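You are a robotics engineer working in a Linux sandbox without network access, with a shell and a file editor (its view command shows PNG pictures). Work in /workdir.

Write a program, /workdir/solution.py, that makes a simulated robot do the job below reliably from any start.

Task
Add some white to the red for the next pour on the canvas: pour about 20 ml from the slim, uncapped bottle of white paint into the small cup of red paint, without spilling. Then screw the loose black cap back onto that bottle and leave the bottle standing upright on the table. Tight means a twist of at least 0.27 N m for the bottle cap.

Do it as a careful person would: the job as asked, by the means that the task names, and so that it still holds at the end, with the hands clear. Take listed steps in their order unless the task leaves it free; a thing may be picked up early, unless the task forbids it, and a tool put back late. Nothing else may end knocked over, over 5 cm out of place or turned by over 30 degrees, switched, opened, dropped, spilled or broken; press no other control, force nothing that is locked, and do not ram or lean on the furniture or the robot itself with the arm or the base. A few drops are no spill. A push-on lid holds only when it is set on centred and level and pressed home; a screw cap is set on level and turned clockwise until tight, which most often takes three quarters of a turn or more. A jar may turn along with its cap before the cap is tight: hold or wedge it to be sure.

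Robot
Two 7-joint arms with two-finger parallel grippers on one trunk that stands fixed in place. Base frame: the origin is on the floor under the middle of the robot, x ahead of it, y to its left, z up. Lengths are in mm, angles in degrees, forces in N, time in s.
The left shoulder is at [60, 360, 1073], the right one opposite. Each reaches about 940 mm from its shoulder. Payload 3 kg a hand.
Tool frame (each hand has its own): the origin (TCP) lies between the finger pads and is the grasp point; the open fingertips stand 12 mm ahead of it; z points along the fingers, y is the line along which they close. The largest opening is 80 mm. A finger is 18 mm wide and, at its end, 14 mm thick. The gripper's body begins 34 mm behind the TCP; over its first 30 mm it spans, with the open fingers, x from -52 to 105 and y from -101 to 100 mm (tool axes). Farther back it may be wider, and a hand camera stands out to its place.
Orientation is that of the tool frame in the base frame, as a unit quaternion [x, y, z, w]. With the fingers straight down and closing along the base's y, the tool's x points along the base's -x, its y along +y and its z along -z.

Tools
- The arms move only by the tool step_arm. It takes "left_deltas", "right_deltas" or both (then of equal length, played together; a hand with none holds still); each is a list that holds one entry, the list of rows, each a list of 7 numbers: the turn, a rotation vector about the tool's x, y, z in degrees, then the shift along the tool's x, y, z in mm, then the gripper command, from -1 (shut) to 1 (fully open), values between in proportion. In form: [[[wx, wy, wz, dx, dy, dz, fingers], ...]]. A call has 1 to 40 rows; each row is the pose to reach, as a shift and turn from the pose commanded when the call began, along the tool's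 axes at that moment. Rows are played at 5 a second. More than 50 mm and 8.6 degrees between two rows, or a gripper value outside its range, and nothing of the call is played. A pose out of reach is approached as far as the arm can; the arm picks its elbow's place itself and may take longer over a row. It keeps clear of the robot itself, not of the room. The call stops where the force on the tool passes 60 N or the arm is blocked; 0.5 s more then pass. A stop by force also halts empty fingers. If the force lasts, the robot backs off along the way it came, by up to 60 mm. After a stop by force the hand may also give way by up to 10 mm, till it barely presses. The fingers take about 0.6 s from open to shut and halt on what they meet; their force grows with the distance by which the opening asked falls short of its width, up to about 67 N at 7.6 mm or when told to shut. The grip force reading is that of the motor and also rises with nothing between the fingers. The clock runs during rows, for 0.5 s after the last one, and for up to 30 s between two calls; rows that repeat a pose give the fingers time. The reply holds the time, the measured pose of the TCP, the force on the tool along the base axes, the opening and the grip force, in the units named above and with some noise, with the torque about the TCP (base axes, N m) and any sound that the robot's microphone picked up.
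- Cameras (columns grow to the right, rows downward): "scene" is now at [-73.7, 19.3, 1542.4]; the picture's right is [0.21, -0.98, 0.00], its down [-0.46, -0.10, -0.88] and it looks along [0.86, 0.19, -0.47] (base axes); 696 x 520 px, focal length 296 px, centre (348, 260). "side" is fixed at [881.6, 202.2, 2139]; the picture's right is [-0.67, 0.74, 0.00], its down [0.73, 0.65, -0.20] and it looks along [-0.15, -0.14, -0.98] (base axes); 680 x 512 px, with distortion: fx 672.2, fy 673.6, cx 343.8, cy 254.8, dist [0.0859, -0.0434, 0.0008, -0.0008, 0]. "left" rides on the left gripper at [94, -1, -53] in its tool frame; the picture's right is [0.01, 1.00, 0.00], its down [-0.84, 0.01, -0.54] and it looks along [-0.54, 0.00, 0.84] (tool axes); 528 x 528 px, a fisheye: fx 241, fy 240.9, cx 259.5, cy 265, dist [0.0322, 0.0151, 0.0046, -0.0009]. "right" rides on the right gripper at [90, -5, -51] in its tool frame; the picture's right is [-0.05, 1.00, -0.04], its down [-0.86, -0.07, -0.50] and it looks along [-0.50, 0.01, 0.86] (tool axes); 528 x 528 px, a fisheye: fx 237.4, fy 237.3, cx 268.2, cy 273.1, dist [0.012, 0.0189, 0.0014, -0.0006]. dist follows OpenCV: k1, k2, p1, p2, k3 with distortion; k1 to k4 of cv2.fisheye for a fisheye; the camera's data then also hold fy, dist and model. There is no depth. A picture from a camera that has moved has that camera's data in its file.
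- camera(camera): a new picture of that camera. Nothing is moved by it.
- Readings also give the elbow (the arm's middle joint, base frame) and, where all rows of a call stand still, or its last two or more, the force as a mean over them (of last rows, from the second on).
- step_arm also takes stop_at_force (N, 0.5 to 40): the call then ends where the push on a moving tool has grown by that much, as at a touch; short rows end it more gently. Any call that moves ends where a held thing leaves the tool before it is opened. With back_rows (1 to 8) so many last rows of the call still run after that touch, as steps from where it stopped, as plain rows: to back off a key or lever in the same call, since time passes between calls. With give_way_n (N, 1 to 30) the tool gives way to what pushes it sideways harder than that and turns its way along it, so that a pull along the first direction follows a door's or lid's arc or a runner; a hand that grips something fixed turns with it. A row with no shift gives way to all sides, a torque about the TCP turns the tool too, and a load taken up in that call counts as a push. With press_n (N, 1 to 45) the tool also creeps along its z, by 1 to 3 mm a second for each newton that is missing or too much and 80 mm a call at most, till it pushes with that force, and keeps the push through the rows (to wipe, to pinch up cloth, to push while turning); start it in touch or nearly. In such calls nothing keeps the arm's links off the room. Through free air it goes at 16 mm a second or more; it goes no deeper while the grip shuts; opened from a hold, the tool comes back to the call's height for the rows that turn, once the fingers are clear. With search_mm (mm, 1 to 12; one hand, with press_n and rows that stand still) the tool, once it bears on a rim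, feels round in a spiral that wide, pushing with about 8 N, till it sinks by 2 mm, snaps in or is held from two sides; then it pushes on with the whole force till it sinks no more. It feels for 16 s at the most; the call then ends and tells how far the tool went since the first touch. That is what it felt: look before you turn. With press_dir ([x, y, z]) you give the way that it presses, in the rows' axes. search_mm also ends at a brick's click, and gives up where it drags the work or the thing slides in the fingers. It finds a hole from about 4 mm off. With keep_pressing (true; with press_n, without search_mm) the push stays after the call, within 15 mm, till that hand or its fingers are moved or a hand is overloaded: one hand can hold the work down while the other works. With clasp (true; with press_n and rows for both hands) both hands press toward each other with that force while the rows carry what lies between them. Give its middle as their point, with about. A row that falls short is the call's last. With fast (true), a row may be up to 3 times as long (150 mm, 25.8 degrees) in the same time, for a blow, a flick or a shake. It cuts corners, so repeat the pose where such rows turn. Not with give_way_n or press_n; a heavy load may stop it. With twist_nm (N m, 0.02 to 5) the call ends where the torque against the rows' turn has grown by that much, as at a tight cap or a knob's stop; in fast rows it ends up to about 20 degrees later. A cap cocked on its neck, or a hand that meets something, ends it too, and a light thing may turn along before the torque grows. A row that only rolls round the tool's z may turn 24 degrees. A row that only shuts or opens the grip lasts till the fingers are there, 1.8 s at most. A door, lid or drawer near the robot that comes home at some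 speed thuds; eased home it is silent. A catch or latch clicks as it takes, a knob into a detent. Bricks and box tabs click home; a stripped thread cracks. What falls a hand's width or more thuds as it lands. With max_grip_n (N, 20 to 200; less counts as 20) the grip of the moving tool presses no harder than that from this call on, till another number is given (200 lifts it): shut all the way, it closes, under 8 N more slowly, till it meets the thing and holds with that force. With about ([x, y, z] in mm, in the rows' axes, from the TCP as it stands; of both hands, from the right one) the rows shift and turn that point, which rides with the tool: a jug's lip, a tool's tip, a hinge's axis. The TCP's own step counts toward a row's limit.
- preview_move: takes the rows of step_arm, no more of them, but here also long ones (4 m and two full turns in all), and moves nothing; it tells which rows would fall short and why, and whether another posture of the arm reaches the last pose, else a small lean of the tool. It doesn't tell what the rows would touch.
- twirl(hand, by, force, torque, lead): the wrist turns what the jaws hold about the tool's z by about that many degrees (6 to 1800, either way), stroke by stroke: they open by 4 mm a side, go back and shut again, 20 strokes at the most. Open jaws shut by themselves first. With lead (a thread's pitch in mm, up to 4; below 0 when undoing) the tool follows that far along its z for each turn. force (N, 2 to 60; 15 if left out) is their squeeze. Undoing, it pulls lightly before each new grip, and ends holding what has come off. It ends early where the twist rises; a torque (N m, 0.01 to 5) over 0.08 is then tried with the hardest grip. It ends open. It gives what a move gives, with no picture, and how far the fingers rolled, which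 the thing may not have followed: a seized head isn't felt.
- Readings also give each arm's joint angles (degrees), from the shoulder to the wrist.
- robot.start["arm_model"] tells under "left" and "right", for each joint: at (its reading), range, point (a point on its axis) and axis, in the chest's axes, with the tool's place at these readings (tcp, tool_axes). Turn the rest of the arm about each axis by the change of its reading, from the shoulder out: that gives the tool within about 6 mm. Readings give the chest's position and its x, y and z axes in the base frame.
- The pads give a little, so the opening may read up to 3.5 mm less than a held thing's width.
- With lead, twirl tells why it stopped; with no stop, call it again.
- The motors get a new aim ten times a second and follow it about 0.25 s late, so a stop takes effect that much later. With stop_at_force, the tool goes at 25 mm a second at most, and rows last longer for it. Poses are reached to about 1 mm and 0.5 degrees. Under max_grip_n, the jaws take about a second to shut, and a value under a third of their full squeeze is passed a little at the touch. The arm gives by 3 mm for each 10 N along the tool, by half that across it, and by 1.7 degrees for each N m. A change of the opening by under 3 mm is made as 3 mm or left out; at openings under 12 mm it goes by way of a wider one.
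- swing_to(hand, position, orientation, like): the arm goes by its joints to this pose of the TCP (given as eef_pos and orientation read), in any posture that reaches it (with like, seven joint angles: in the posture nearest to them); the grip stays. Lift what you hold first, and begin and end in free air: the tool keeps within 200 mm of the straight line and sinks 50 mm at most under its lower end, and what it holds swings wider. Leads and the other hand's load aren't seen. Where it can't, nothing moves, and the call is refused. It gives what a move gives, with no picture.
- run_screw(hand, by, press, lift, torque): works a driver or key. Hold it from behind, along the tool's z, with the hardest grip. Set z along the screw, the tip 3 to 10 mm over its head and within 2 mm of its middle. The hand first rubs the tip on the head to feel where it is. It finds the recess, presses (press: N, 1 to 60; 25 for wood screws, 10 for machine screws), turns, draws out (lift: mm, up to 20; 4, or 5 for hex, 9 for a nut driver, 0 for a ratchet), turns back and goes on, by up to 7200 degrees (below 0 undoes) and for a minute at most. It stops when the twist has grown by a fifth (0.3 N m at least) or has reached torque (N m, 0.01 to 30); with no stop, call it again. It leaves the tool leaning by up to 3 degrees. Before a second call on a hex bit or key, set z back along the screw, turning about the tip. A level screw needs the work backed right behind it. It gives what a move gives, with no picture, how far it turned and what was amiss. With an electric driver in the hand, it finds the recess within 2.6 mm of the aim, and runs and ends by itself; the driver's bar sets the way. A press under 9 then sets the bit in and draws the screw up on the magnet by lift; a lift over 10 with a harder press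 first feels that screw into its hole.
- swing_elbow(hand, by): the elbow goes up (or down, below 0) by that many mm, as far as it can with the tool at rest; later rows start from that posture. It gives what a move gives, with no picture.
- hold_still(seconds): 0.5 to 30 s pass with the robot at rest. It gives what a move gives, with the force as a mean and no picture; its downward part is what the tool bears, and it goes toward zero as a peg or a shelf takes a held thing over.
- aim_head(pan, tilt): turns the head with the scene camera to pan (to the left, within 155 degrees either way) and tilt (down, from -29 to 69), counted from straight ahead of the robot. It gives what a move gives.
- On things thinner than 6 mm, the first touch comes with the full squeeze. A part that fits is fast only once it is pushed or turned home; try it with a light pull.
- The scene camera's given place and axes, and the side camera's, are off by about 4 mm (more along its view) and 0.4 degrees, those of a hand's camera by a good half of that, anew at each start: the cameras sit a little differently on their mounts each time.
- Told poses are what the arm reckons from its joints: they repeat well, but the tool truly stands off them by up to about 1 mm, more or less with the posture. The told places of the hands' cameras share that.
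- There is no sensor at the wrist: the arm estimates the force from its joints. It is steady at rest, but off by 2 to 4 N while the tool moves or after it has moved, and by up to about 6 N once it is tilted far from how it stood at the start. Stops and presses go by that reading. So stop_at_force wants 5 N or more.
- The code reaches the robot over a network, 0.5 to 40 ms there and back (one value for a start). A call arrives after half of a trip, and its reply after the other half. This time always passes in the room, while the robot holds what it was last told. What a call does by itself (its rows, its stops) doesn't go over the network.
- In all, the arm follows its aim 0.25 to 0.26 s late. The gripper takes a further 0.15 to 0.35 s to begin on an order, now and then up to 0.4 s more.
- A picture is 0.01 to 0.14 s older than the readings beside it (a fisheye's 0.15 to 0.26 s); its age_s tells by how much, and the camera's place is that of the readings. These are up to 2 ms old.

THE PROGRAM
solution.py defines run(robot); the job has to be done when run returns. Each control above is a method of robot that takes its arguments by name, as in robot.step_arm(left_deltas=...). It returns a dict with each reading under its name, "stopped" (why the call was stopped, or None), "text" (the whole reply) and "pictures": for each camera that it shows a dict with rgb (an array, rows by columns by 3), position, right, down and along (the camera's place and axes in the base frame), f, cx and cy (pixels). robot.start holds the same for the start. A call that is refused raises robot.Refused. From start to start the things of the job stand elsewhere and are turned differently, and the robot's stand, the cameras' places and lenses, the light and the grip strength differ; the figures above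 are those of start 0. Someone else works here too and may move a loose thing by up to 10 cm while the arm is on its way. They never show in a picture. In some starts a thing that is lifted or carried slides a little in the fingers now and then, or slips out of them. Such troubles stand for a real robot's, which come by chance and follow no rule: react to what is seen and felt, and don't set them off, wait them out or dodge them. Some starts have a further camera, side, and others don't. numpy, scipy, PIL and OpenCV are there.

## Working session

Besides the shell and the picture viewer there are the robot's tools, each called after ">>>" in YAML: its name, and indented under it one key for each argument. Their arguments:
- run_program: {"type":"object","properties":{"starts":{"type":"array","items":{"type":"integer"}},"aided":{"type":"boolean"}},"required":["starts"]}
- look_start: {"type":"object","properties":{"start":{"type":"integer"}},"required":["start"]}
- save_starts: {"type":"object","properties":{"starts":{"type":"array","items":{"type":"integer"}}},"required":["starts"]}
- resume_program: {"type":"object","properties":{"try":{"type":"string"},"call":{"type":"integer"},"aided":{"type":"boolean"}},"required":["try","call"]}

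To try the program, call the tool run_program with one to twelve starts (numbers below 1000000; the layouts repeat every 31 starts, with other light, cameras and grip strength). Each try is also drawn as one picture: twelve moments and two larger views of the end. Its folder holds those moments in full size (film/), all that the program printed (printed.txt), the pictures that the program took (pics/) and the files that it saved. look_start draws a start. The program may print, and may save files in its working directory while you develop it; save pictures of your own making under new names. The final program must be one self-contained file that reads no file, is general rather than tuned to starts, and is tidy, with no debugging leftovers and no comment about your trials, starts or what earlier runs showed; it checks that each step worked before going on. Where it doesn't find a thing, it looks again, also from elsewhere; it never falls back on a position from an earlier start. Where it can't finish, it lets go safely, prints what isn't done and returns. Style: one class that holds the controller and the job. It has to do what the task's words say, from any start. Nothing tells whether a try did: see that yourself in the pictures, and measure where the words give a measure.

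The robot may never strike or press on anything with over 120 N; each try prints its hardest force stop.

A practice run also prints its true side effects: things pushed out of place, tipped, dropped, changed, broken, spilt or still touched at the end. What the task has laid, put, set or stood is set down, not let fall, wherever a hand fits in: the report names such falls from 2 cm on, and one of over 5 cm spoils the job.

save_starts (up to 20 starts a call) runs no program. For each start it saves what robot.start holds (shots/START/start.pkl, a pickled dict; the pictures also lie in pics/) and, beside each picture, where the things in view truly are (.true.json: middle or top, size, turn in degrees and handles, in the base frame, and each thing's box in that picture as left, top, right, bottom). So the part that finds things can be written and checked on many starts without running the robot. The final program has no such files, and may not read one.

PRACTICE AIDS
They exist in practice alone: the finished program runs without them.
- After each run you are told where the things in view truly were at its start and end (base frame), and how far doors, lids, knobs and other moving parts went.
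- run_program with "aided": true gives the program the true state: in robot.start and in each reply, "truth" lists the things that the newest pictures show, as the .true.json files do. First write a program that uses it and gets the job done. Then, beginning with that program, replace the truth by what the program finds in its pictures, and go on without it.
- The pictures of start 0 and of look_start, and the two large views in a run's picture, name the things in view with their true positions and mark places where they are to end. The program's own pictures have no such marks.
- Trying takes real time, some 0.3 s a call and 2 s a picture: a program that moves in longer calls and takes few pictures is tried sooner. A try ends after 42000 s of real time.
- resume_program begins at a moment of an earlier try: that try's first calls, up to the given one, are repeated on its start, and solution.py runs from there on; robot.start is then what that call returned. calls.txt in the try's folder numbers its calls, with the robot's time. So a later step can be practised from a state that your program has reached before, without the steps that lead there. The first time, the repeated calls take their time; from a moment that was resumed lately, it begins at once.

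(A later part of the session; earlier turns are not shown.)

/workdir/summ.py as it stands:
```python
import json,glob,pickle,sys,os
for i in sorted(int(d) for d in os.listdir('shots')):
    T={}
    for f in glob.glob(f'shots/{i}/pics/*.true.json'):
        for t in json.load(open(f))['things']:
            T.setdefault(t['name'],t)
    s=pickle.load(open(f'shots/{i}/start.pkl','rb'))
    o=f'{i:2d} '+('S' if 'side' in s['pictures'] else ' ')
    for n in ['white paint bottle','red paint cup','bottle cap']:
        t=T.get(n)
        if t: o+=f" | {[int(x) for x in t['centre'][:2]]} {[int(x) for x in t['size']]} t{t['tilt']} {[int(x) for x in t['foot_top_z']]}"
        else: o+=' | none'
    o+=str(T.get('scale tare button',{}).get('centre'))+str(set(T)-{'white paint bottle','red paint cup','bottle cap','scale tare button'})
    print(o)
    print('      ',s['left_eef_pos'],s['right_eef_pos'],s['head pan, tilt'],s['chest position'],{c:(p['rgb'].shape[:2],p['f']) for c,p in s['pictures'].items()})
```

View /workdir/v/a.png

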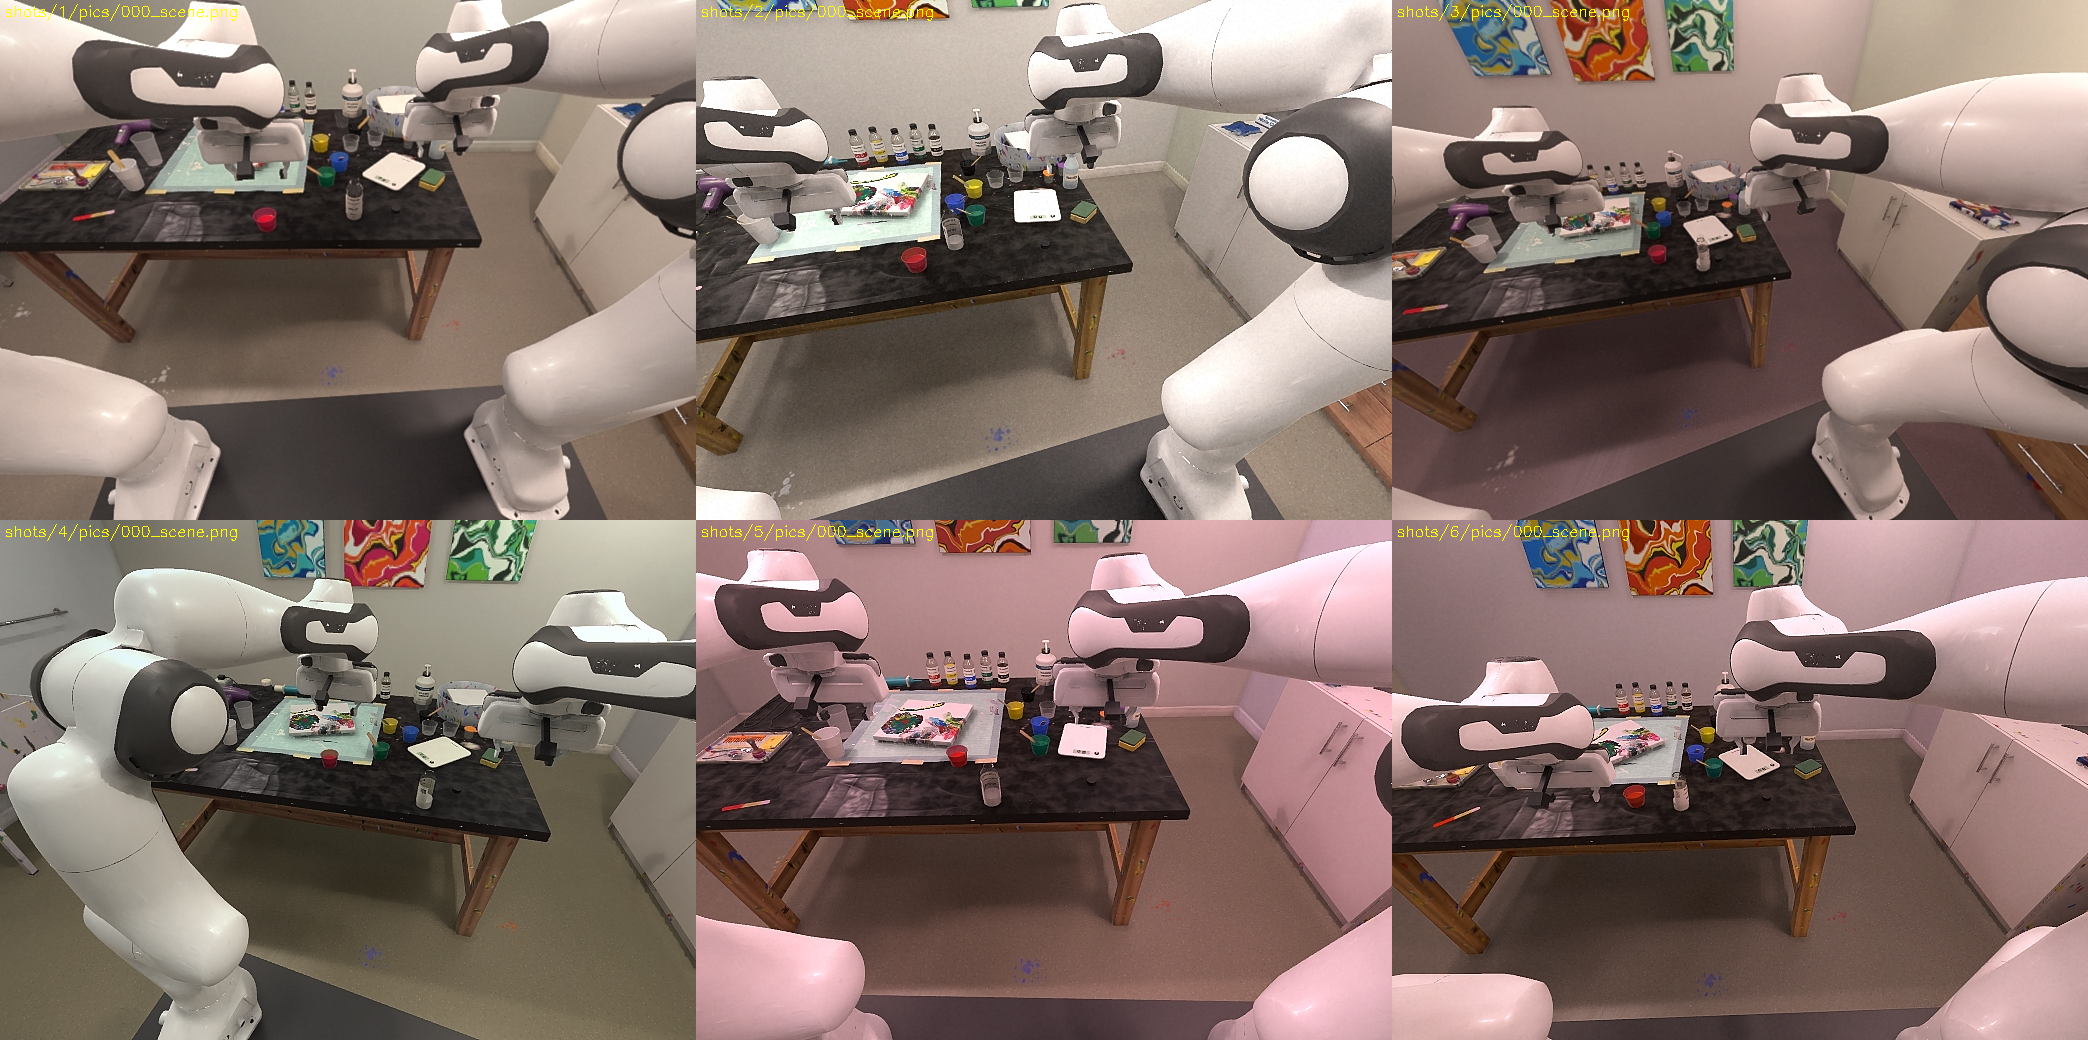

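View /workdir/v/b.png

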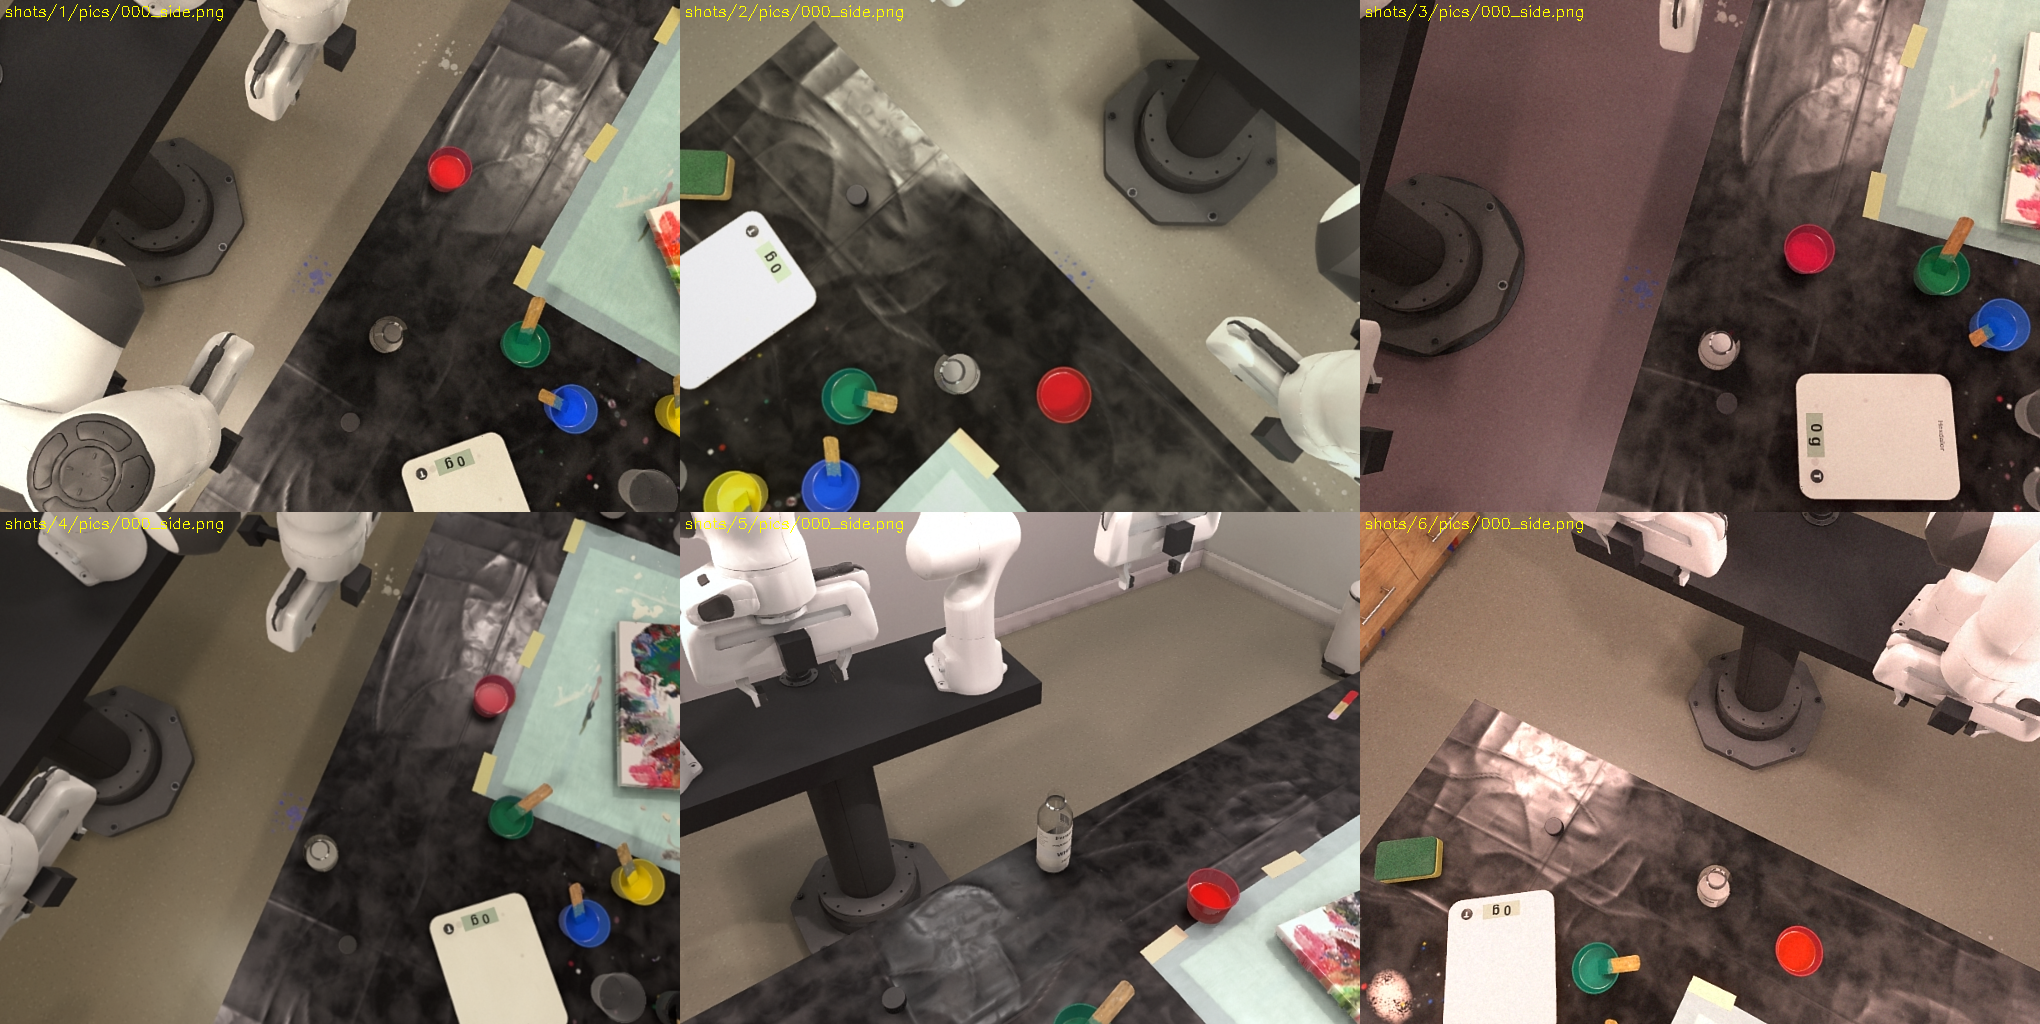

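View /workdir/v/c.png

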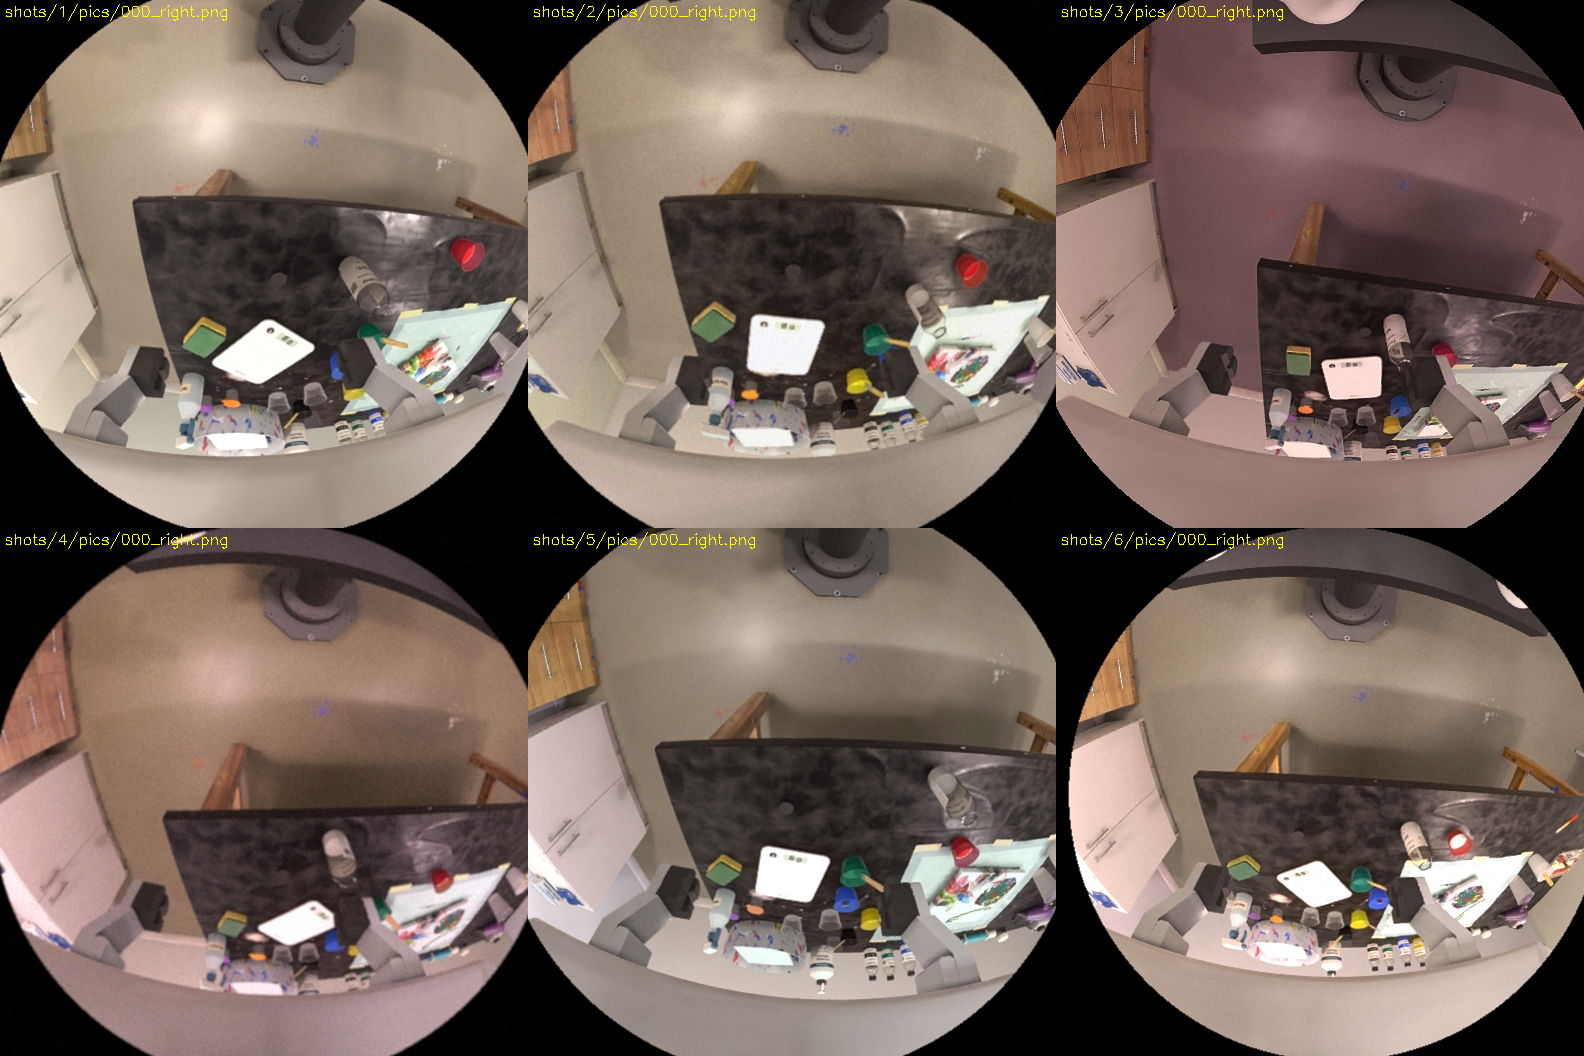

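>>> save_starts:
  starts: [31,32,34,35,37,38,43,60,62,93,1000,1001,1002,1003,50000,50001,777777,777778,999998,999999]

```text
shots/31: start.pkl, pics/000_scene.true.json, pics/000_right.true.json, pics/000_left.true.json, pics/000_side.true.json
shots/32: start.pkl, pics/000_scene.true.json, pics/000_right.true.json, pics/000_left.true.json, pics/000_side.true.json
shots/34: start.pkl, pics/000_scene.true.json, pics/000_right.true.json, pics/000_left.true.json, pics/000_side.true.json
shots/35: start.pkl, pics/000_scene.true.json, pics/000_right.true.json, pics/000_left.true.json, pics/000_side.true.json
shots/37: start.pkl, pics/000_scene.true.json, pics/000_right.true.json, pics/000_left.true.json, pics/000_side.true.json
shots/38: start.pkl, pics/000_scene.true.json, pics/000_right.true.json, pics/000_left.true.json, pics/000_side.true.json
shots/43: start.pkl, pics/000_scene.true.json, pics/000_right.true.json, pics/000_left.true.json, pics/000_side.true.json
shots/60: start.pkl, pics/000_scene.true.json, pics/000_right.true.json, pics/000_left.true.json, pics/000_side.true.json
shots/62: start.pkl, pics/000_scene.true.json, pics/000_right.true.json, pics/000_left.true.json, pics/000_side.true.json
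shots/93: start.pkl, pics/000_scene.true.json, pics/000_right.true.json, pics/000_left.true.json, pics/000_side.true.json
shots/1000: start.pkl, pics/000_scene.true.json, pics/000_right.true.json, pics/000_left.true.json, pics/000_side.true.json
shots/1001: start.pkl, pics/000_scene.true.json, pics/000_right.true.json, pics/000_left.true.json, pics/000_side.true.json
shots/1002: start.pkl, pics/000_scene.true.json, pics/000_right.true.json, pics/000_left.true.json, pics/000_side.true.json
shots/1003: start.pkl, pics/000_scene.true.json, pics/000_right.true.json, pics/000_left.true.json, pics/000_side.true.json
shots/50000: start.pkl, pics/000_scene.true.json, pics/000_right.true.json, pics/000_left.true.json, pics/000_side.true.json
shots/50001: start.pkl, pics/000_scene.true.json, pics/000_right.true.json, pics/000_left.true.json, pics/000_side.true.json
shots/777777: start.pkl, pics/000_scene.true.json, pics/000_right.true.json, pics/000_left.true.json, pics/000_side.true.json
shots/777778: start.pkl, pics/000_scene.true.json, pics/000_right.true.json, pics/000_left.true.json, pics/000_side.true.json
shots/999998: start.pkl, pics/000_scene.true.json, pics/000_right.true.json, pics/000_left.true.json, pics/000_side.true.json
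shots/999999: start.pkl, pics/000_scene.true.json, pics/000_right.true.json, pics/000_left.true.json, pics/000_side.true.json
```

```bash
cd /workdir; python3 summ.py | grep -v '^       ' | tail -20
```

```text
31 S | [876, 222] [54, 54, 153] t0 [804, 957] | [675, 129] [70, 70, 52] t0 [804, 857] | [799, -122] [31, 31, 16] t0 [804, 820]Noneset()
32 S | [742, -71] [54, 54, 153] t0 [808, 961] | [703, 223] [70, 70, 52] t0 [808, 861] | noneNoneset()
34 S | [763, -169] [54, 54, 153] t0 [793, 946] | [869, -4] [70, 70, 52] t0 [793, 846] | [788, -240] [31, 31, 16] t0 [793, 809]Noneset()
35 S | [759, 28] [54, 54, 153] t0 [803, 956] | [885, 422] [70, 70, 52] t0 [803, 856] | noneNoneset()
37 S | [757, 182] [54, 54, 153] t0 [807, 960] | [781, 342] [70, 70, 52] t0 [807, 859] | [789, -117] [31, 31, 16] t0 [807, 823]Noneset()
38 S | [716, -232] [54, 54, 153] t0 [793, 946] | [903, 112] [70, 70, 52] t0 [793, 846] | [806, -182] [31, 31, 16] t0 [793, 809]Noneset()
43 S | [808, 111] [54, 54, 153] t0 [798, 951] | [765, 22] [70, 70, 52] t0 [798, 851] | noneNoneset()
60 S | [757, 57] [54, 54, 153] t0 [796, 949] | [753, 226] [70, 70, 52] t0 [796, 849] | [839, -141] [31, 31, 16] t0 [796, 812]Noneset()
62 S | [876, 222] [54, 54, 153] t0 [804, 957] | [675, 129] [70, 70, 52] t0 [804, 857] | [799, -122] [31, 31, 16] t0 [804, 820][944.0, -165.0, 823.0]set()
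93 S | [876, 222] [54, 54, 153] t0 [804, 957] | [675, 129] [70, 70, 52] t0 [804, 857] | [799, -122] [31, 31, 16] t0 [804, 820]Noneset()
1000 S | [818, -37] [54, 54, 153] t0 [809, 962] | [742, 174] [70, 70, 52] t0 [809, 861] | [811, -190] [31, 31, 16] t0 [809, 825]Noneset()
1001 S | [826, -55] [54, 54, 153] t0 [803, 956] | [770, 282] [70, 70, 52] t0 [803, 856] | [752, -156] [31, 31, 16] t0 [803, 819]Noneset()
1002 S | [669, -193] [54, 54, 153] t0 [792, 945] | [818, 385] [70, 70, 52] t0 [792, 844] | noneNoneset()
1003 S | [710, 51] [54, 54, 153] t0 [795, 948] | [793, 80] [70, 70, 52] t0 [795, 847] | [765, -193] [31, 31, 16] t0 [795, 811]Noneset()
50000 S | [727, 5] [54, 54, 153] t0 [798, 951] | [742, 262] [70, 70, 52] t0 [798, 850] | [830, -172] [31, 31, 16] t0 [798, 814]Noneset()
50001 S | [757, 56] [54, 54, 153] t0 [796, 949] | [753, 226] [70, 70, 52] t0 [796, 849] | noneNoneset()
777777 S | [690, -167] [54, 54, 153] t0 [799, 952] | [819, 66] [70, 70, 52] t0 [799, 852] | noneNone{'green paint cup', 'green-tipped stir stick'}
777778 S | [727, -183] [54, 54, 153] t0 [803, 956] | [828, 115] [70, 70, 52] t0 [803, 856] | [731, -261] [31, 31, 16] t0 [803, 819]Noneset()
999998 S | [876, 222] [54, 54, 153] t0 [804, 957] | [675, 129] [70, 70, 52] t0 [804, 857] | [799, -122] [31, 31, 16] t0 [804, 820]Noneset()
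999999 S | [742, -71] [54, 54, 153] t0 [808, 961] | [703, 223] [70, 70, 52] t0 [808, 861] | [755, -220] [31, 31, 16] t0 [808, 824][890.0, -234.0, 827.0]set()
```

```bash
cd /workdir; cat > kin.py <<'E'
import numpy as np, pickle
from scipy.spatial.transform import Rotation as Rot
def rot(axis,deg):
    a=np.asarray(axis,float); a=a/np.linalg.norm(a); t=np.radians(deg)
    K=np.array([[0,-a[2],a[1]],[a[2],0,-a[0]],[-a[1],a[0],0]])
    return np.eye(3)+np.sin(t)*K+(1-np.cos(t))*K@K
class Arm:
    def __init__(s,m,chest):
        s.at=np.array(m['at']); s.lim=np.array(m['range']); s.pt=np.array(m['point'])+chest
        s.ax=np.array(m['axis']); s.ax/=np.linalg.norm(s.ax,axis=1)[:,None]
        s.tcp=np.array(m['tcp'])+chest; s.R=np.array(m['tool_axes']).T
    def fk(s,q):
        R=np.eye(3); t=np.zeros(3); P=[];A=[]
        for i in range(7):
            P.append(R@s.pt[i]+t); A.append(R@s.ax[i])
            r=rot(s.ax[i],q[i]-s.at[i]); t=t+R@(s.pt[i]-r@s.pt[i]); R=R@r
        return R@s.tcp+t,R@s.R,np.array(P),np.array(A)
    def ik(s,p,R,q0,margin=3,it=80):
        q=np.array(q0,float)
        for k in range(it):
            pp,RR,P,A=s.fk(q)
            e=np.r_[(p-pp)/300,Rot.from_matrix(R@RR.T).as_rotvec()]
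            if np.abs(e).max()<1e-3: return q
            J=np.r_[np.cross(A,pp-P).T/300,A.T]
            d=np.degrees(J.T@np.linalg.solve(J@J.T+1e-3*np.eye(6),e))
            stuck=((q<=s.lim[:,0]+margin)&(d<0))|((q>=s.lim[:,1]-margin)&(d>0))
            if stuck.any():
                J[:,stuck]=0; d=np.degrees(J.T@np.linalg.solve(J@J.T+1e-3*np.eye(6),e))
            d*=min(1,20/np.abs(d).max())
            q=np.clip(q+d,s.lim[:,0]+margin,s.lim[:,1]-margin)
        return None
def side(yaw,pitch=0):
    z=np.array([np.cos(np.radians(yaw)),np.sin(np.radians(yaw)),0]); x=np.array([0,0,1.]); y=np.cross(z,x)
    return np.c_[x,y,z]@rot([0,1,0],-pitch)
if __name__=='__main__':
    np.set_printoptions(precision=0,suppress=True,linewidth=200)
    s=pickle.load(open('shots/0/start.pkl','rb'))
    L=Arm(s['arm_model']['left'],np.array(s['chest position']))
    rng=np.random.default_rng(0)
    print(side(0,20).round(2).tolist())
    for b in [(799,94),(677,175),(818,-110),(876,222)]:
        for yaw in (0,-15,-30,-45,-60,-75,-90):
            sols=[]
            for k in range(40):
                q0=np.array([rng.uniform(-60,60),rng.uniform(20,80),rng.uniform(-60,60),rng.uniform(30,100),rng.uniform(-160,160),rng.uniform(-20,100),rng.uniform(-200,110)])
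                q=L.ik(np.array([*b,880.]),side(yaw),q0)
                if q is not None:
                    P=L.fk(q)[2]; sols.append((P[4][2],P[3][2],q))
            sols.sort(key=lambda t:-t[0])
            print(b,yaw,len(sols))
            for w,e,q in sols[::max(1,len(sols)//3)][:3]: print('      wrist z %.0f elbow z %.0f'%(w,e),q)
E
python3 kin.py
```

```text
[[0.34, 0.0, 0.94], [0.0, -1.0, 0.0], [0.94, 0.0, -0.34]]
(799, 94) 0 16
      wrist z 968 elbow z 1200 [  51.   54.  -32.   93. -140.   46.   -1.]
      wrist z 962 elbow z 1224 [  18.   48.    8.   96. -153.   59.  -20.]
      wrist z 960 elbow z 1221 [  11.   49.   16.   97. -156.   61.  -24.]
(799, 94) -15 30
      wrist z 962 elbow z 1189 [  56.   58.  -40.   96. -161.   48.   21.]
      wrist z 959 elbow z 1172 [  61.   62.  -47.   95. -159.   46.   27.]
      wrist z 922 elbow z 1057 [-36.  88.  69.  96. 160.  47. -61.]
(799, 94) -30 17
      wrist z 968 elbow z 1223 [  3.  48.  16.  96. 160.  52.   0.]
      wrist z 963 elbow z 1174 [-21.  61.  46.  94. 151.  43. -20.]
      wrist z 909 elbow z 1020 [  77.   95.  -74.   96. -160.   52.   71.]
(799, 94) -45 11
      wrist z 968 elbow z 1142 [-28.  69.  55.  89. 120.  32.  -3.]
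      wrist z 967 elbow z 1195 [-13.  55.  33.  92. 130.  46.   7.]
      wrist z 963 elbow z 1028 [-38.  96.  82.  85. 104.   9. -19.]
(799, 94) -60 22
      wrist z 961 elbow z 1143 [-26.  68.  51.  86.  92.  37.  23.]
      wrist z 958 elbow z 1196 [ -2.  54.  16.  88. 115.  58.  28.]
      wrist z 954 elbow z 1202 [ 14.  52.  -4.  89. 126.  68.  33.]
(799, 94) -75 17
      wrist z 948 elbow z 1160 [-8. 61. 23. 78. 91. 63. 39.]
      wrist z 947 elbow z 1170 [  4.  58.   5.  79. 103.  72.  40.]
      wrist z 946 elbow z 1170 [ 12.  58.  -6.  79. 111.  78.  42.]
(799, 94) -90 18
      wrist z 936 elbow z 1115 [ 1. 68.  8. 61. 87. 83. 51.]
      wrist z 936 elbow z 1114 [ 0. 68.  9. 61. 86. 82. 51.]
      wrist z 934 elbow z 1111 [ 15.  69. -18.  62. 108.  94.  52.]
(677, 175) 0 21
      wrist z 968 elbow z 1289 [  49.   35.  -25.  127. -150.   66.    2.]
      wrist z 966 elbow z 1298 [   9.   32.   13.  129. -159.   74.  -13.]
      wrist z 907 elbow z 1044 [-57.  90.  67. 129. 161.  75. -72.]
(677, 175) -15 29
      wrist z 953 elbow z 1221 [  77.   54.  -54.  128. -161.   63.   34.]
      wrist z 951 elbow z 1212 [  79.   56.  -56.  128. -160.   62.   36.]
      wrist z 941 elbow z 1174 [-50.  64.  60. 128. 161.  63. -46.]
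(677, 175) -30 16
      wrist z 968 elbow z 1299 [  2.  32.  10. 129. 158.  70.   3.]
      wrist z 966 elbow z 1271 [-30.  41.  39. 127. 151.  62. -12.]
      wrist z 912 elbow z 1062 [  90.   86.  -67.  129. -161.   71.   68.]
(677, 175) -45 20
      wrist z 968 elbow z 1275 [-25.  39.  31. 123. 131.  61.   3.]
      wrist z 967 elbow z 1214 [ 133.  -55. -125.  121.  123.   45.   -9.]
      wrist z 965 elbow z 1293 [ 12.  33.  -5. 126. 141.  75.  15.]
(677, 175) -60 20
      wrist z 967 elbow z 1200 [-48.  58.  56. 117.  96.  42.  10.]
      wrist z 965 elbow z 1252 [-32.  45.  37. 118. 107.  58.  14.]
      wrist z 964 elbow z 1271 [-18.  39.  21. 118. 113.  67.  17.]
(677, 175) -75 14
      wrist z 959 elbow z 1245 [-24.  45.  26. 110.  91.  69.  26.]
      wrist z 958 elbow z 1257 [ -5.  41.   5. 111. 101.  81.  27.]
      wrist z 958 elbow z 1257 [  6.  41.  -8. 111. 106.  87.  28.]
(677, 175) -90 16
      wrist z 954 elbow z 1227 [ 4. 47. -7. 99. 92. 95. 34.]
      wrist z 953 elbow z 1227 [-6. 47.  5. 99. 86. 89. 34.]
      wrist z 951 elbow z 1205 [ 26.  54. -34. 100. 108. 110.  36.]
(818, -110) 0 20
      wrist z 952 elbow z 1073 [ 56.  79. -43.  51. -92.  33. -35.]
      wrist z 950 elbow z 1093 [  45.   72.  -15.   53. -116.   43.  -38.]
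      wrist z 945 elbow z 1025 [ 66.  96. -79.  54. -47.  17. -43.]
(818, -110) -15 10
      wrist z 968 elbow z 1035 [ 64.  94. -80.  49. -96.  11.   3.]
      wrist z 967 elbow z 1095 [  52.   74.  -35.   54. -130.   29.  -10.]
      wrist z 960 elbow z 1117 [  34.   68.   -1.   58. -149.   40.  -24.]
(818, -110) -30 21
      wrist z 962 elbow z 1093 [  54.   75.  -39.   56. -161.   31.   22.]
      wrist z 961 elbow z 1091 [  55.   76.  -41.   56. -160.   31.   23.]
      wrist z 949 elbow z 1068 [  3.  82.  55.  56. 161.  31. -38.]
(818, -110) -45 12
      wrist z 968 elbow z 1095 [ 11.  74.  35.  54. 138.  29.   2.]
      wrist z 967 elbow z 1110 [ 19.  70.  20.  56. 146.  33.  10.]
      wrist z 964 elbow z 1119 [ 29.  67.   3.  58. 154.  38.  18.]
(818, -110) -60 20
      wrist z 958 elbow z 1075 [ 6. 79. 46. 52. 97. 29. 28.]
      wrist z 955 elbow z 1034 [-2. 94. 77. 54. 62. 15. 32.]
      wrist z 952 elbow z 1104 [ 25.  70.   5.  55. 129.  45.  36.]
(818, -110) -75 15
      wrist z 935 elbow z 1053 [16. 80. 21. 42. 93. 50. 51.]
      wrist z 935 elbow z 1048 [10. 83. 37. 42. 78. 45. 52.]
      wrist z 933 elbow z 1041 [ 7. 86. 47. 43. 66. 41. 53.]
(818, -110) -90 0
(876, 222) 0 21
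      wrist z 968 elbow z 1188 [  26.   55.  -18.   84. -159.   46.    0.]
      wrist z 968 elbow z 1184 [  30.   57.  -23.   83. -157.   44.    3.]
      wrist z 913 elbow z 1024 [-41.  95.  74.  84. 161.  47. -68.]
(876, 222) -15 23
      wrist z 965 elbow z 1171 [-18.  60.  34.  83. 161.  43. -15.]
      wrist z 961 elbow z 1148 [-26.  66.  44.  82. 157.  40. -23.]
      wrist z 923 elbow z 1048 [  59.   89.  -70.   83. -160.   43.   60.]
(876, 222) -30 13
      wrist z 968 elbow z 1156 [-22.  64.  38.  80. 132.  38.   2.]
      wrist z 967 elbow z 1176 [-14.  58.  25.  81. 138.  43.   9.]
      wrist z 964 elbow z 1190 [  1.  55.   6.  83. 146.  50.  18.]
(876, 222) -45 17
      wrist z 961 elbow z 1128 [-28.  70.  47.  76.  98.  36.  23.]
      wrist z 960 elbow z 1151 [-20.  64.  33.  76. 108.  44.  25.]
      wrist z 955 elbow z 1172 [ -3.  58.   7.  78. 124.  56.  31.]
(876, 222) -60 19
      wrist z 945 elbow z 1130 [-16.  67.  24.  68.  92.  58.  42.]
      wrist z 945 elbow z 1138 [ -8.  64.  11.  68. 102.  64.  43.]
      wrist z 942 elbow z 1139 [  6.  64. -10.  69. 118.  74.  46.]
(876, 222) -75 16
      wrist z 929 elbow z 1070 [-5. 76.  3. 47. 94. 80. 56.]
      wrist z 929 elbow z 1067 [-13.  77.  21.  48.  77.  73.  57.]
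      wrist z 926 elbow z 1057 [-21.  82.  40.  49.  58.  66.  59.]
(876, 222) -90 0
```

```bash
cd /workdir; cat > lib.py <<'E'
import numpy as np, pickle, cv2, time
from scipy.spatial.transform import Rotation as Rot
np.set_printoptions(precision=1,suppress=True,linewidth=200)
E
sed -n '3,/^if __name__/p' kin.py | head -n -1 >> lib.py; cat >> lib.py <<'E'
def down(yaw=0):
    return rot([0,0,1],yaw)@np.diag([-1.,1,-1])
class Dev:
    def __init__(s,robot):
        s.r=robot; s.st=robot.start; s.grip={h:(1. if robot.start[h+'_finger_gap']>75 else -1.) for h in('left','right')}; s.n=0
        s.truth={}; s.upd(robot.start)
        if 'arm_model' in robot.start:
            s.arm={h:Arm(robot.start['arm_model'][h],np.array(robot.start['chest position'])) for h in('left','right')}
    def upd(s,r):
        s.st={**s.st,**r}
        for t in r.get('truth',[]) or []:
            if isinstance(t,dict): s.truth[t['name']]=t
        return r
    def pose(s,h): return np.array(s.st[h+'_eef_pos']),Rot.from_quat(s.st[h+'_orientation']).as_matrix()
    def q(s,h): return np.array(s.st[h+'_joint angles'])
    def play(s,h,poses,**kw):
        for i in range(0,len(poses),40):
            p0,R0=s.pose(h)
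            rows=[[*np.degrees(Rot.from_matrix(R0.T@R).as_rotvec()),*(R0.T@(p-p0)),s.grip[h]] for p,R in poses[i:i+40]]
            r=s.upd(s.r.step_arm(**{h+'_deltas':[[[float(x) for x in w] for w in rows]]},**kw))
            if r['stopped']: print('STOP',r['stopped']); break
        return r
    def move(s,h,p=None,R=None,v=30,w=6,**kw):
        p0,R0=s.pose(h); p=p0 if p is None else np.array(p,float); R=R0 if R is None else R
        rv=Rot.from_matrix(R0.T@R).as_rotvec()
        n=int(max(1,np.ceil(np.linalg.norm(p-p0)/v),np.ceil(np.degrees(np.linalg.norm(rv))/w)))
        r=s.play(h,[(p0+(p-p0)*k/n,R0@Rot.from_rotvec(rv*k/n).as_matrix()) for k in range(1,n+1)],**kw)
        s.show(h,p); return r
    def show(s,h,p=None):
        print('t',s.st['time_s'],h,s.pose(h)[0],'err',None if p is None else s.pose(h)[0]-p,'q',s.q(h),'gap',s.st[h+'_finger_gap'],s.st[h+'_finger_force'],'F',s.st[h+'_force'],s.st[h+'_torque'])
    def fingers(s,h,g,**kw):
        s.grip[h]=g; p,R=s.pose(h); r=s.play(h,[(p,R)]*2,**kw); s.show(h); return r
    def pic(s,c,tag=''):
        r=s.upd(s.r.camera(camera=c)); p=dict(r['pictures'][c]); p['st']={k:v for k,v in s.st.items() if k not in('pictures',)}; p['truth']=dict(s.truth); p['cam']=c
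        pickle.dump(p,open('d%03d_%s_%s.pkl'%(s.n,c,tag),'wb')); s.n+=1; return p
E
cat > e1.py <<'E'
def run(robot):
    print(robot.start.get('truth')); print([a for a in dir(robot) if not a.startswith('_')])
    d=Dev(robot)
    r=d.upd(robot.aim_head(pan=5,tilt=40)); print(r['text'],r['pictures'].keys() if 'pictures' in r else None)
    b=np.array(d.truth['white paint bottle']['centre']); c=np.array(d.truth['red paint cup']['centre']); z=d.truth['red paint cup']['foot_top_z'][0]
    R=side(-45); g=np.r_[b[:2],z+75]; pre=g-R[:,2]*90
    up=pre+[0,0,150]
    q=d.arm['left'].ik(up,R,[0,45,15,100,135,55,10]); print(q)
    r=d.upd(robot.swing_to(hand='left',position=list(up),orientation=list(Rot.from_matrix(R).as_quat()),like=list(q))); print(r['text'])
    d.pic('left','up'); d.pic('scene')
    r=d.move('left',pre,R); print(r['text'],r.keys(),r['pictures'].keys())
    d.pic('left','pre')
    d.move('left',g,R,v=15); d.pic('left','at')
    r=d.fingers('left',-1,max_grip_n=40); print(r['text'])
    d.pic('left','held'); d.pic('scene'); d.pic('side')
    print(robot.hold_still(seconds=3)['text'])
    d.move('left',g+[0,0,100],R,v=15)
    print(robot.hold_still(seconds=3)['text'])
    d.pic('left','lifted')
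    print(robot.preview_move(left_deltas=[[[0,0,90,0,0,0,-1],[0,-60,0,0,0,0,-1]]])['text'])
E
cat lib.py e1.py > solution.py
```

```text
(no output)
```

>>> run_program:
  starts: [22]
  aided: true

```text
start 22: the program ran to its end; ended at 19 s after 17 calls; force stops 0; side effects: bottle white is still touched; picture: runs/004_start22/film.png
truly, at the start (base frame, mm): white paint bottle middle [799.0, 94.0, 874.0], turned -133.0 degrees; red paint cup middle [776.0, 346.0, 824.0], turned 155.0 degrees; bottle cap middle [780.0, -131.0, 805.0], turned -71.0 degrees
truly, at the end (base frame, mm): white paint bottle middle [799.0, 94.0, 976.0], turned -133.0 degrees; red paint cup middle [776.0, 346.0, 824.0], turned 155.0 degrees; green-tipped stir stick middle [995.0, 174.0, 845.0], turned 124.0 degrees; blue-tipped stir stick middle [1027.0, 93.0, 843.0], turned 117.0 degrees; green paint cup middle [1008.0, 155.0, 824.0], turned -78.0 degrees; bottle cap middle [780.0, -131.0, 805.0], turned -71.0 degrees; blue paint cup middle [1037.0, 74.0, 824.0], turned -139.0 degrees; scale tare button middle [945.0, -186.0, 817.0], slid to -0.0 (shut 0.0, open 2.0); scale middle [1043.0, -157.0, 806.0], turned -106.0 degrees; clear mixing cup middle [1206.0, -3.0, 824.0], turned -48.0 degrees; yellow-tipped stir stick middle [1220.0, 176.0, 846.0], turned 170.0 degrees
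truly, parts that move: scale tare button slides from 0 (shut) to 2 (open) mm: -0 at the start, -0 to -0 on the way, -0 at the end
eft_mean force: [-1.58, -2.76, -0.75]
left_torque: [-0.24, -0.4, 0.41]
left_finger_gap: 51.4
left_finger_force: 41.4
left_joint angles: [1.1, 51.4, 15.3, 92.7, 137.0, 53.9, 14.5]
left_elbow: [355.9, 333.1, 1208.1]
right_eef_pos: [544.1, -207.1, 1143.5]
right_orientation: [0.0, 1.0, 0.0, 0.0]
right_force: [0.6, -0.8, -0.6]
right_mean force: [0.69, -0.8, -0.61]
right_torque: [-0.01, 0.09, -0.06]
right_finger_gap: 80.0
right_finger_force: 0.1
right_joint angles: [11.8, -9.4, 5.4, 118.5, 0.9, 70.9, 16.8]
right_elbow: [87.0, -345.9, 1398.1]
left joints allow a turn about the tool's z of: [250.0, -140.0]
chest position: [0.2, 0.0, 1073.1]
chest axes: [[1.0, 0.0, 0.0], [0.0, 1.0, 0.0], [0.0, 0.0, 1.0]]
head pan, tilt: [5.1, 40.0]
time_s: 13.8
left_eef_pos: [799.4, 94.5, 870.5]
left_orientation: [0.653, -0.271, 0.653, 0.271]
left_force: [-1.4, -2.8, -0.5]
left_mean force: [-1.5, -2.75, -0.49]
left_torque: [-0.26, -0.39, 0.42]
left_finger_gap: 51.4
left_finger_force: 41.3
left_joint angles: [1.1, 51.4, 15.3, 92.7, 137.0, 53.9, 14.5]
left_elbow: [355.9, 333.1, 1208.1]
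right_eef_pos: [544.1, -207.1, 1143.5]
right_orientation: [0.0, 1.0, 0.0, 0.0]
right_force: [0.7, -0.7, -0.7]
right_mean force: [0.7, -0.81, -0.63]
right_torque: [-0.01, 0.1, -0.07]
right_finger_gap: 80.0
right_finger_force: 0.0
right_joint angles: [11.8, -9.4, 5.4, 118.5, 0.9, 70.9, 16.8]
right_elbow: [87.0, -345.9, 1398.1]
chest position: [0.2, 0.0, 1073.1]
chest axes: [[1.0, 0.0, 0.0], [0.0, 1.0, 0.0], [0.0, 0.0, 1.0]]
head pan, tilt: [5.1, 40.0]
t 15.7 left [799.7  93.6 973.1] err [ 0.7 -0.4  1.1] q [ -0.1  39.5  17.5  97.1 136.3  47.8  19.9] gap 51.4 42.1 F [-0.9, -2.3, -1.6] [0.04, -0.49, 0.3]
time_s: 19.2
left_eef_pos: [799.7, 93.5, 973.0]
left_orientation: [0.653, -0.271, 0.653, 0.271]
left_force: [-1.0, -2.2, -1.6]
left_mean force: [-1.08, -2.27, -1.62]
left_torque: [0.04, -0.49, 0.3]
left_finger_gap: 51.4
left_finger_force: 41.6
left_joint angles: [-0.1, 39.6, 17.5, 97.0, 136.3, 47.8, 19.9]
left_elbow: [321.9, 336.0, 1267.0]
right_eef_pos: [544.2, -207.1, 1143.5]
right_orientation: [0.0, 1.0, 0.0, 0.0]
right_force: [0.5, -1.0, -0.8]
right_mean force: [0.48, -0.79, -0.85]
right_torque: [0.0, 0.08, -0.05]
right_finger_gap: 80.0
right_finger_force: 0.2
right_joint angles: [11.8, -9.4, 5.4, 118.5, 0.9, 70.9, 16.8]
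right_elbow: [87.0, -345.9, 1398.1]
chest position: [0.2, 0.0, 1073.1]
chest axes: [[1.0, 0.0, 0.0], [0.0, 1.0, 0.0], [0.0, 0.0, 1.0]]
head pan, tilt: [5.1, 40.0]
every row is in reach
```

```bash
cd /workdir; ls runs/004_start22 runs/004_start22/*/; cat runs/004_start22/calls.txt; grep -v -E '^(right_|chest|left_(eef|ori|elb|joint|tor|for|fin))' runs/004_start22/printed.txt | cut -c1-600
```

```text
runs/004_start22:
calls.txt
d000_left_up.pkl
d001_scene_.pkl
d002_left_pre.pkl
d003_left_at.pkl
d004_left_held.pkl
d005_scene_.pkl
d006_side_.pkl
d007_left_lifted.pkl
film
film.png
pics
printed.txt
solution.py

runs/004_start22/film/:
00_0s.png
01_0s.png
02_5s.png
03_5s.png
04_10s.png
05_10s.png
06_10s.png
07_10s.png
08_16s.png
09_16s.png
10_19s.png
11_19s.png

runs/004_start22/pics/:
000_left.json
000_left.png
000_right.json
000_right.png
000_scene.json
000_scene.png
000_side.json
000_side.png
003_left.json
003_left.png
004_scene.json
004_scene.png
006_left.json
006_left.png
008_left.json
008_left.png
011_left.json
011_left.png
012_scene.json
012_scene.png
013_side.json
013_side.png
018_left.json
018_left.png
1 1.1 s aim_head
2 4.9 s swing_to
3 4.9 s camera
4 4.9 s camera
5 6.5 s step_arm
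6 6.5 s camera
7 8.4 s step_arm
8 8.4 s camera
9 10.2 s step_arm
10 10.2 s camera
11 10.3 s camera
12 10.3 s camera
13 13.8 s hold_still
14 15.7 s step_arm
15 19.2 s hold_still
16 19.2 s camera
17 19.2 s preview_move
[{'name': 'white paint bottle', 'centre': [799.0, 94.0, 874.0], 'size': [54.0, 54.0, 153.0], 'yaw': -133.0, 'tilt': 0, 'foot_top_z': [797.0, 950.0]}, {'name': 'red paint cup', 'centre': [776.0, 346.0, 824.0], 'size': [70.0, 70.0, 52.0], 'yaw': 155.0, 'tilt': 0, 'foot_top_z': [797.0, 850.0]}, {'name': 'bottle cap', 'centre': [780.0, -131.0, 805.0], 'size': [31.0, 31.0, 16.0], 'yaw': -71.0, 'tilt': 0, 'foot_top_z': [797.0, 813.0]}]
['Refused', 'start']
time_s: 1.1
head pan, tilt: [5.1, 40.0] dict_keys([])
[ -7.2  22.9  17.9 116.5 134.2  53.7  22.9]
time_s: 4.9
head pan, tilt: [5.1, 40.0]
t 6.5 left [734.8 157.9 872.5] err [-0.6  0.3  0.5] q [ -5.4  41.7  14.3 111.7 135.2  63.5  11.8] gap 80.0 0.1 F [-0.4, -1.2, -0.2] [-0.29, -0.52, 0.27]
time_s: 6.5
left joints allow a turn about the tool's z of: [250.0, -140.0]
head pan, tilt: [5.1, 40.0] dict_keys(['stopped', 'text', 'time_s', 'left_eef_pos', 'left_orientation', 'left_force', 'left_torque', 'left_finger_gap', 'left_finger_force', 'left_joint angles', 'left_elbow', 'right_eef_pos', 'right_orientation', 'right_force', 'right_torque', 'right_finger_gap', 'right_finger_force', 'right_joint angles', 'right_elbow', "left joints allow a turn about the tool's z of", 'chest position', 'chest axes', 'head pan, tilt', 'truth', 'pictures']) dict_keys([])
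t 8.4 left [799.8  94.8 870.8] err [ 0.8  0.8 -1.2] q [  1.   51.4  15.3  92.6 137.   53.9  14.5] gap 80.0 0.1 F [-2.4, -1.7, -1.7] [-0.27, -0.5, 0.42]
t 10.2 left [799.4  94.5 870.5] err None q [  1.1  51.4  15.3  92.7 137.   53.9  14.5] gap 51.4 41.4 F [-1.6, -2.8, -0.5] [-0.24, -0.4, 0.41]
time_s: 10.2
left_mean force: [-1.58, -2.76, -0.75]
left joints allow a turn about the tool's z of: [250.0, -140.0]
head pan, tilt: [5.1, 40.0]
time_s: 13.8
left_mean force: [-1.5, -2.75, -0.49]
head pan, tilt: [5.1, 40.0]
t 15.7 left [799.7  93.6 973.1] err [ 0.7 -0.4  1.1] q [ -0.1  39.5  17.5  97.1 136.3  47.8  19.9] gap 51.4 42.1 F [-0.9, -2.3, -1.6] [0.04, -0.49, 0.3]
time_s: 19.2
left_mean force: [-1.08, -2.27, -1.62]
head pan, tilt: [5.1, 40.0]
every row is in reach
```

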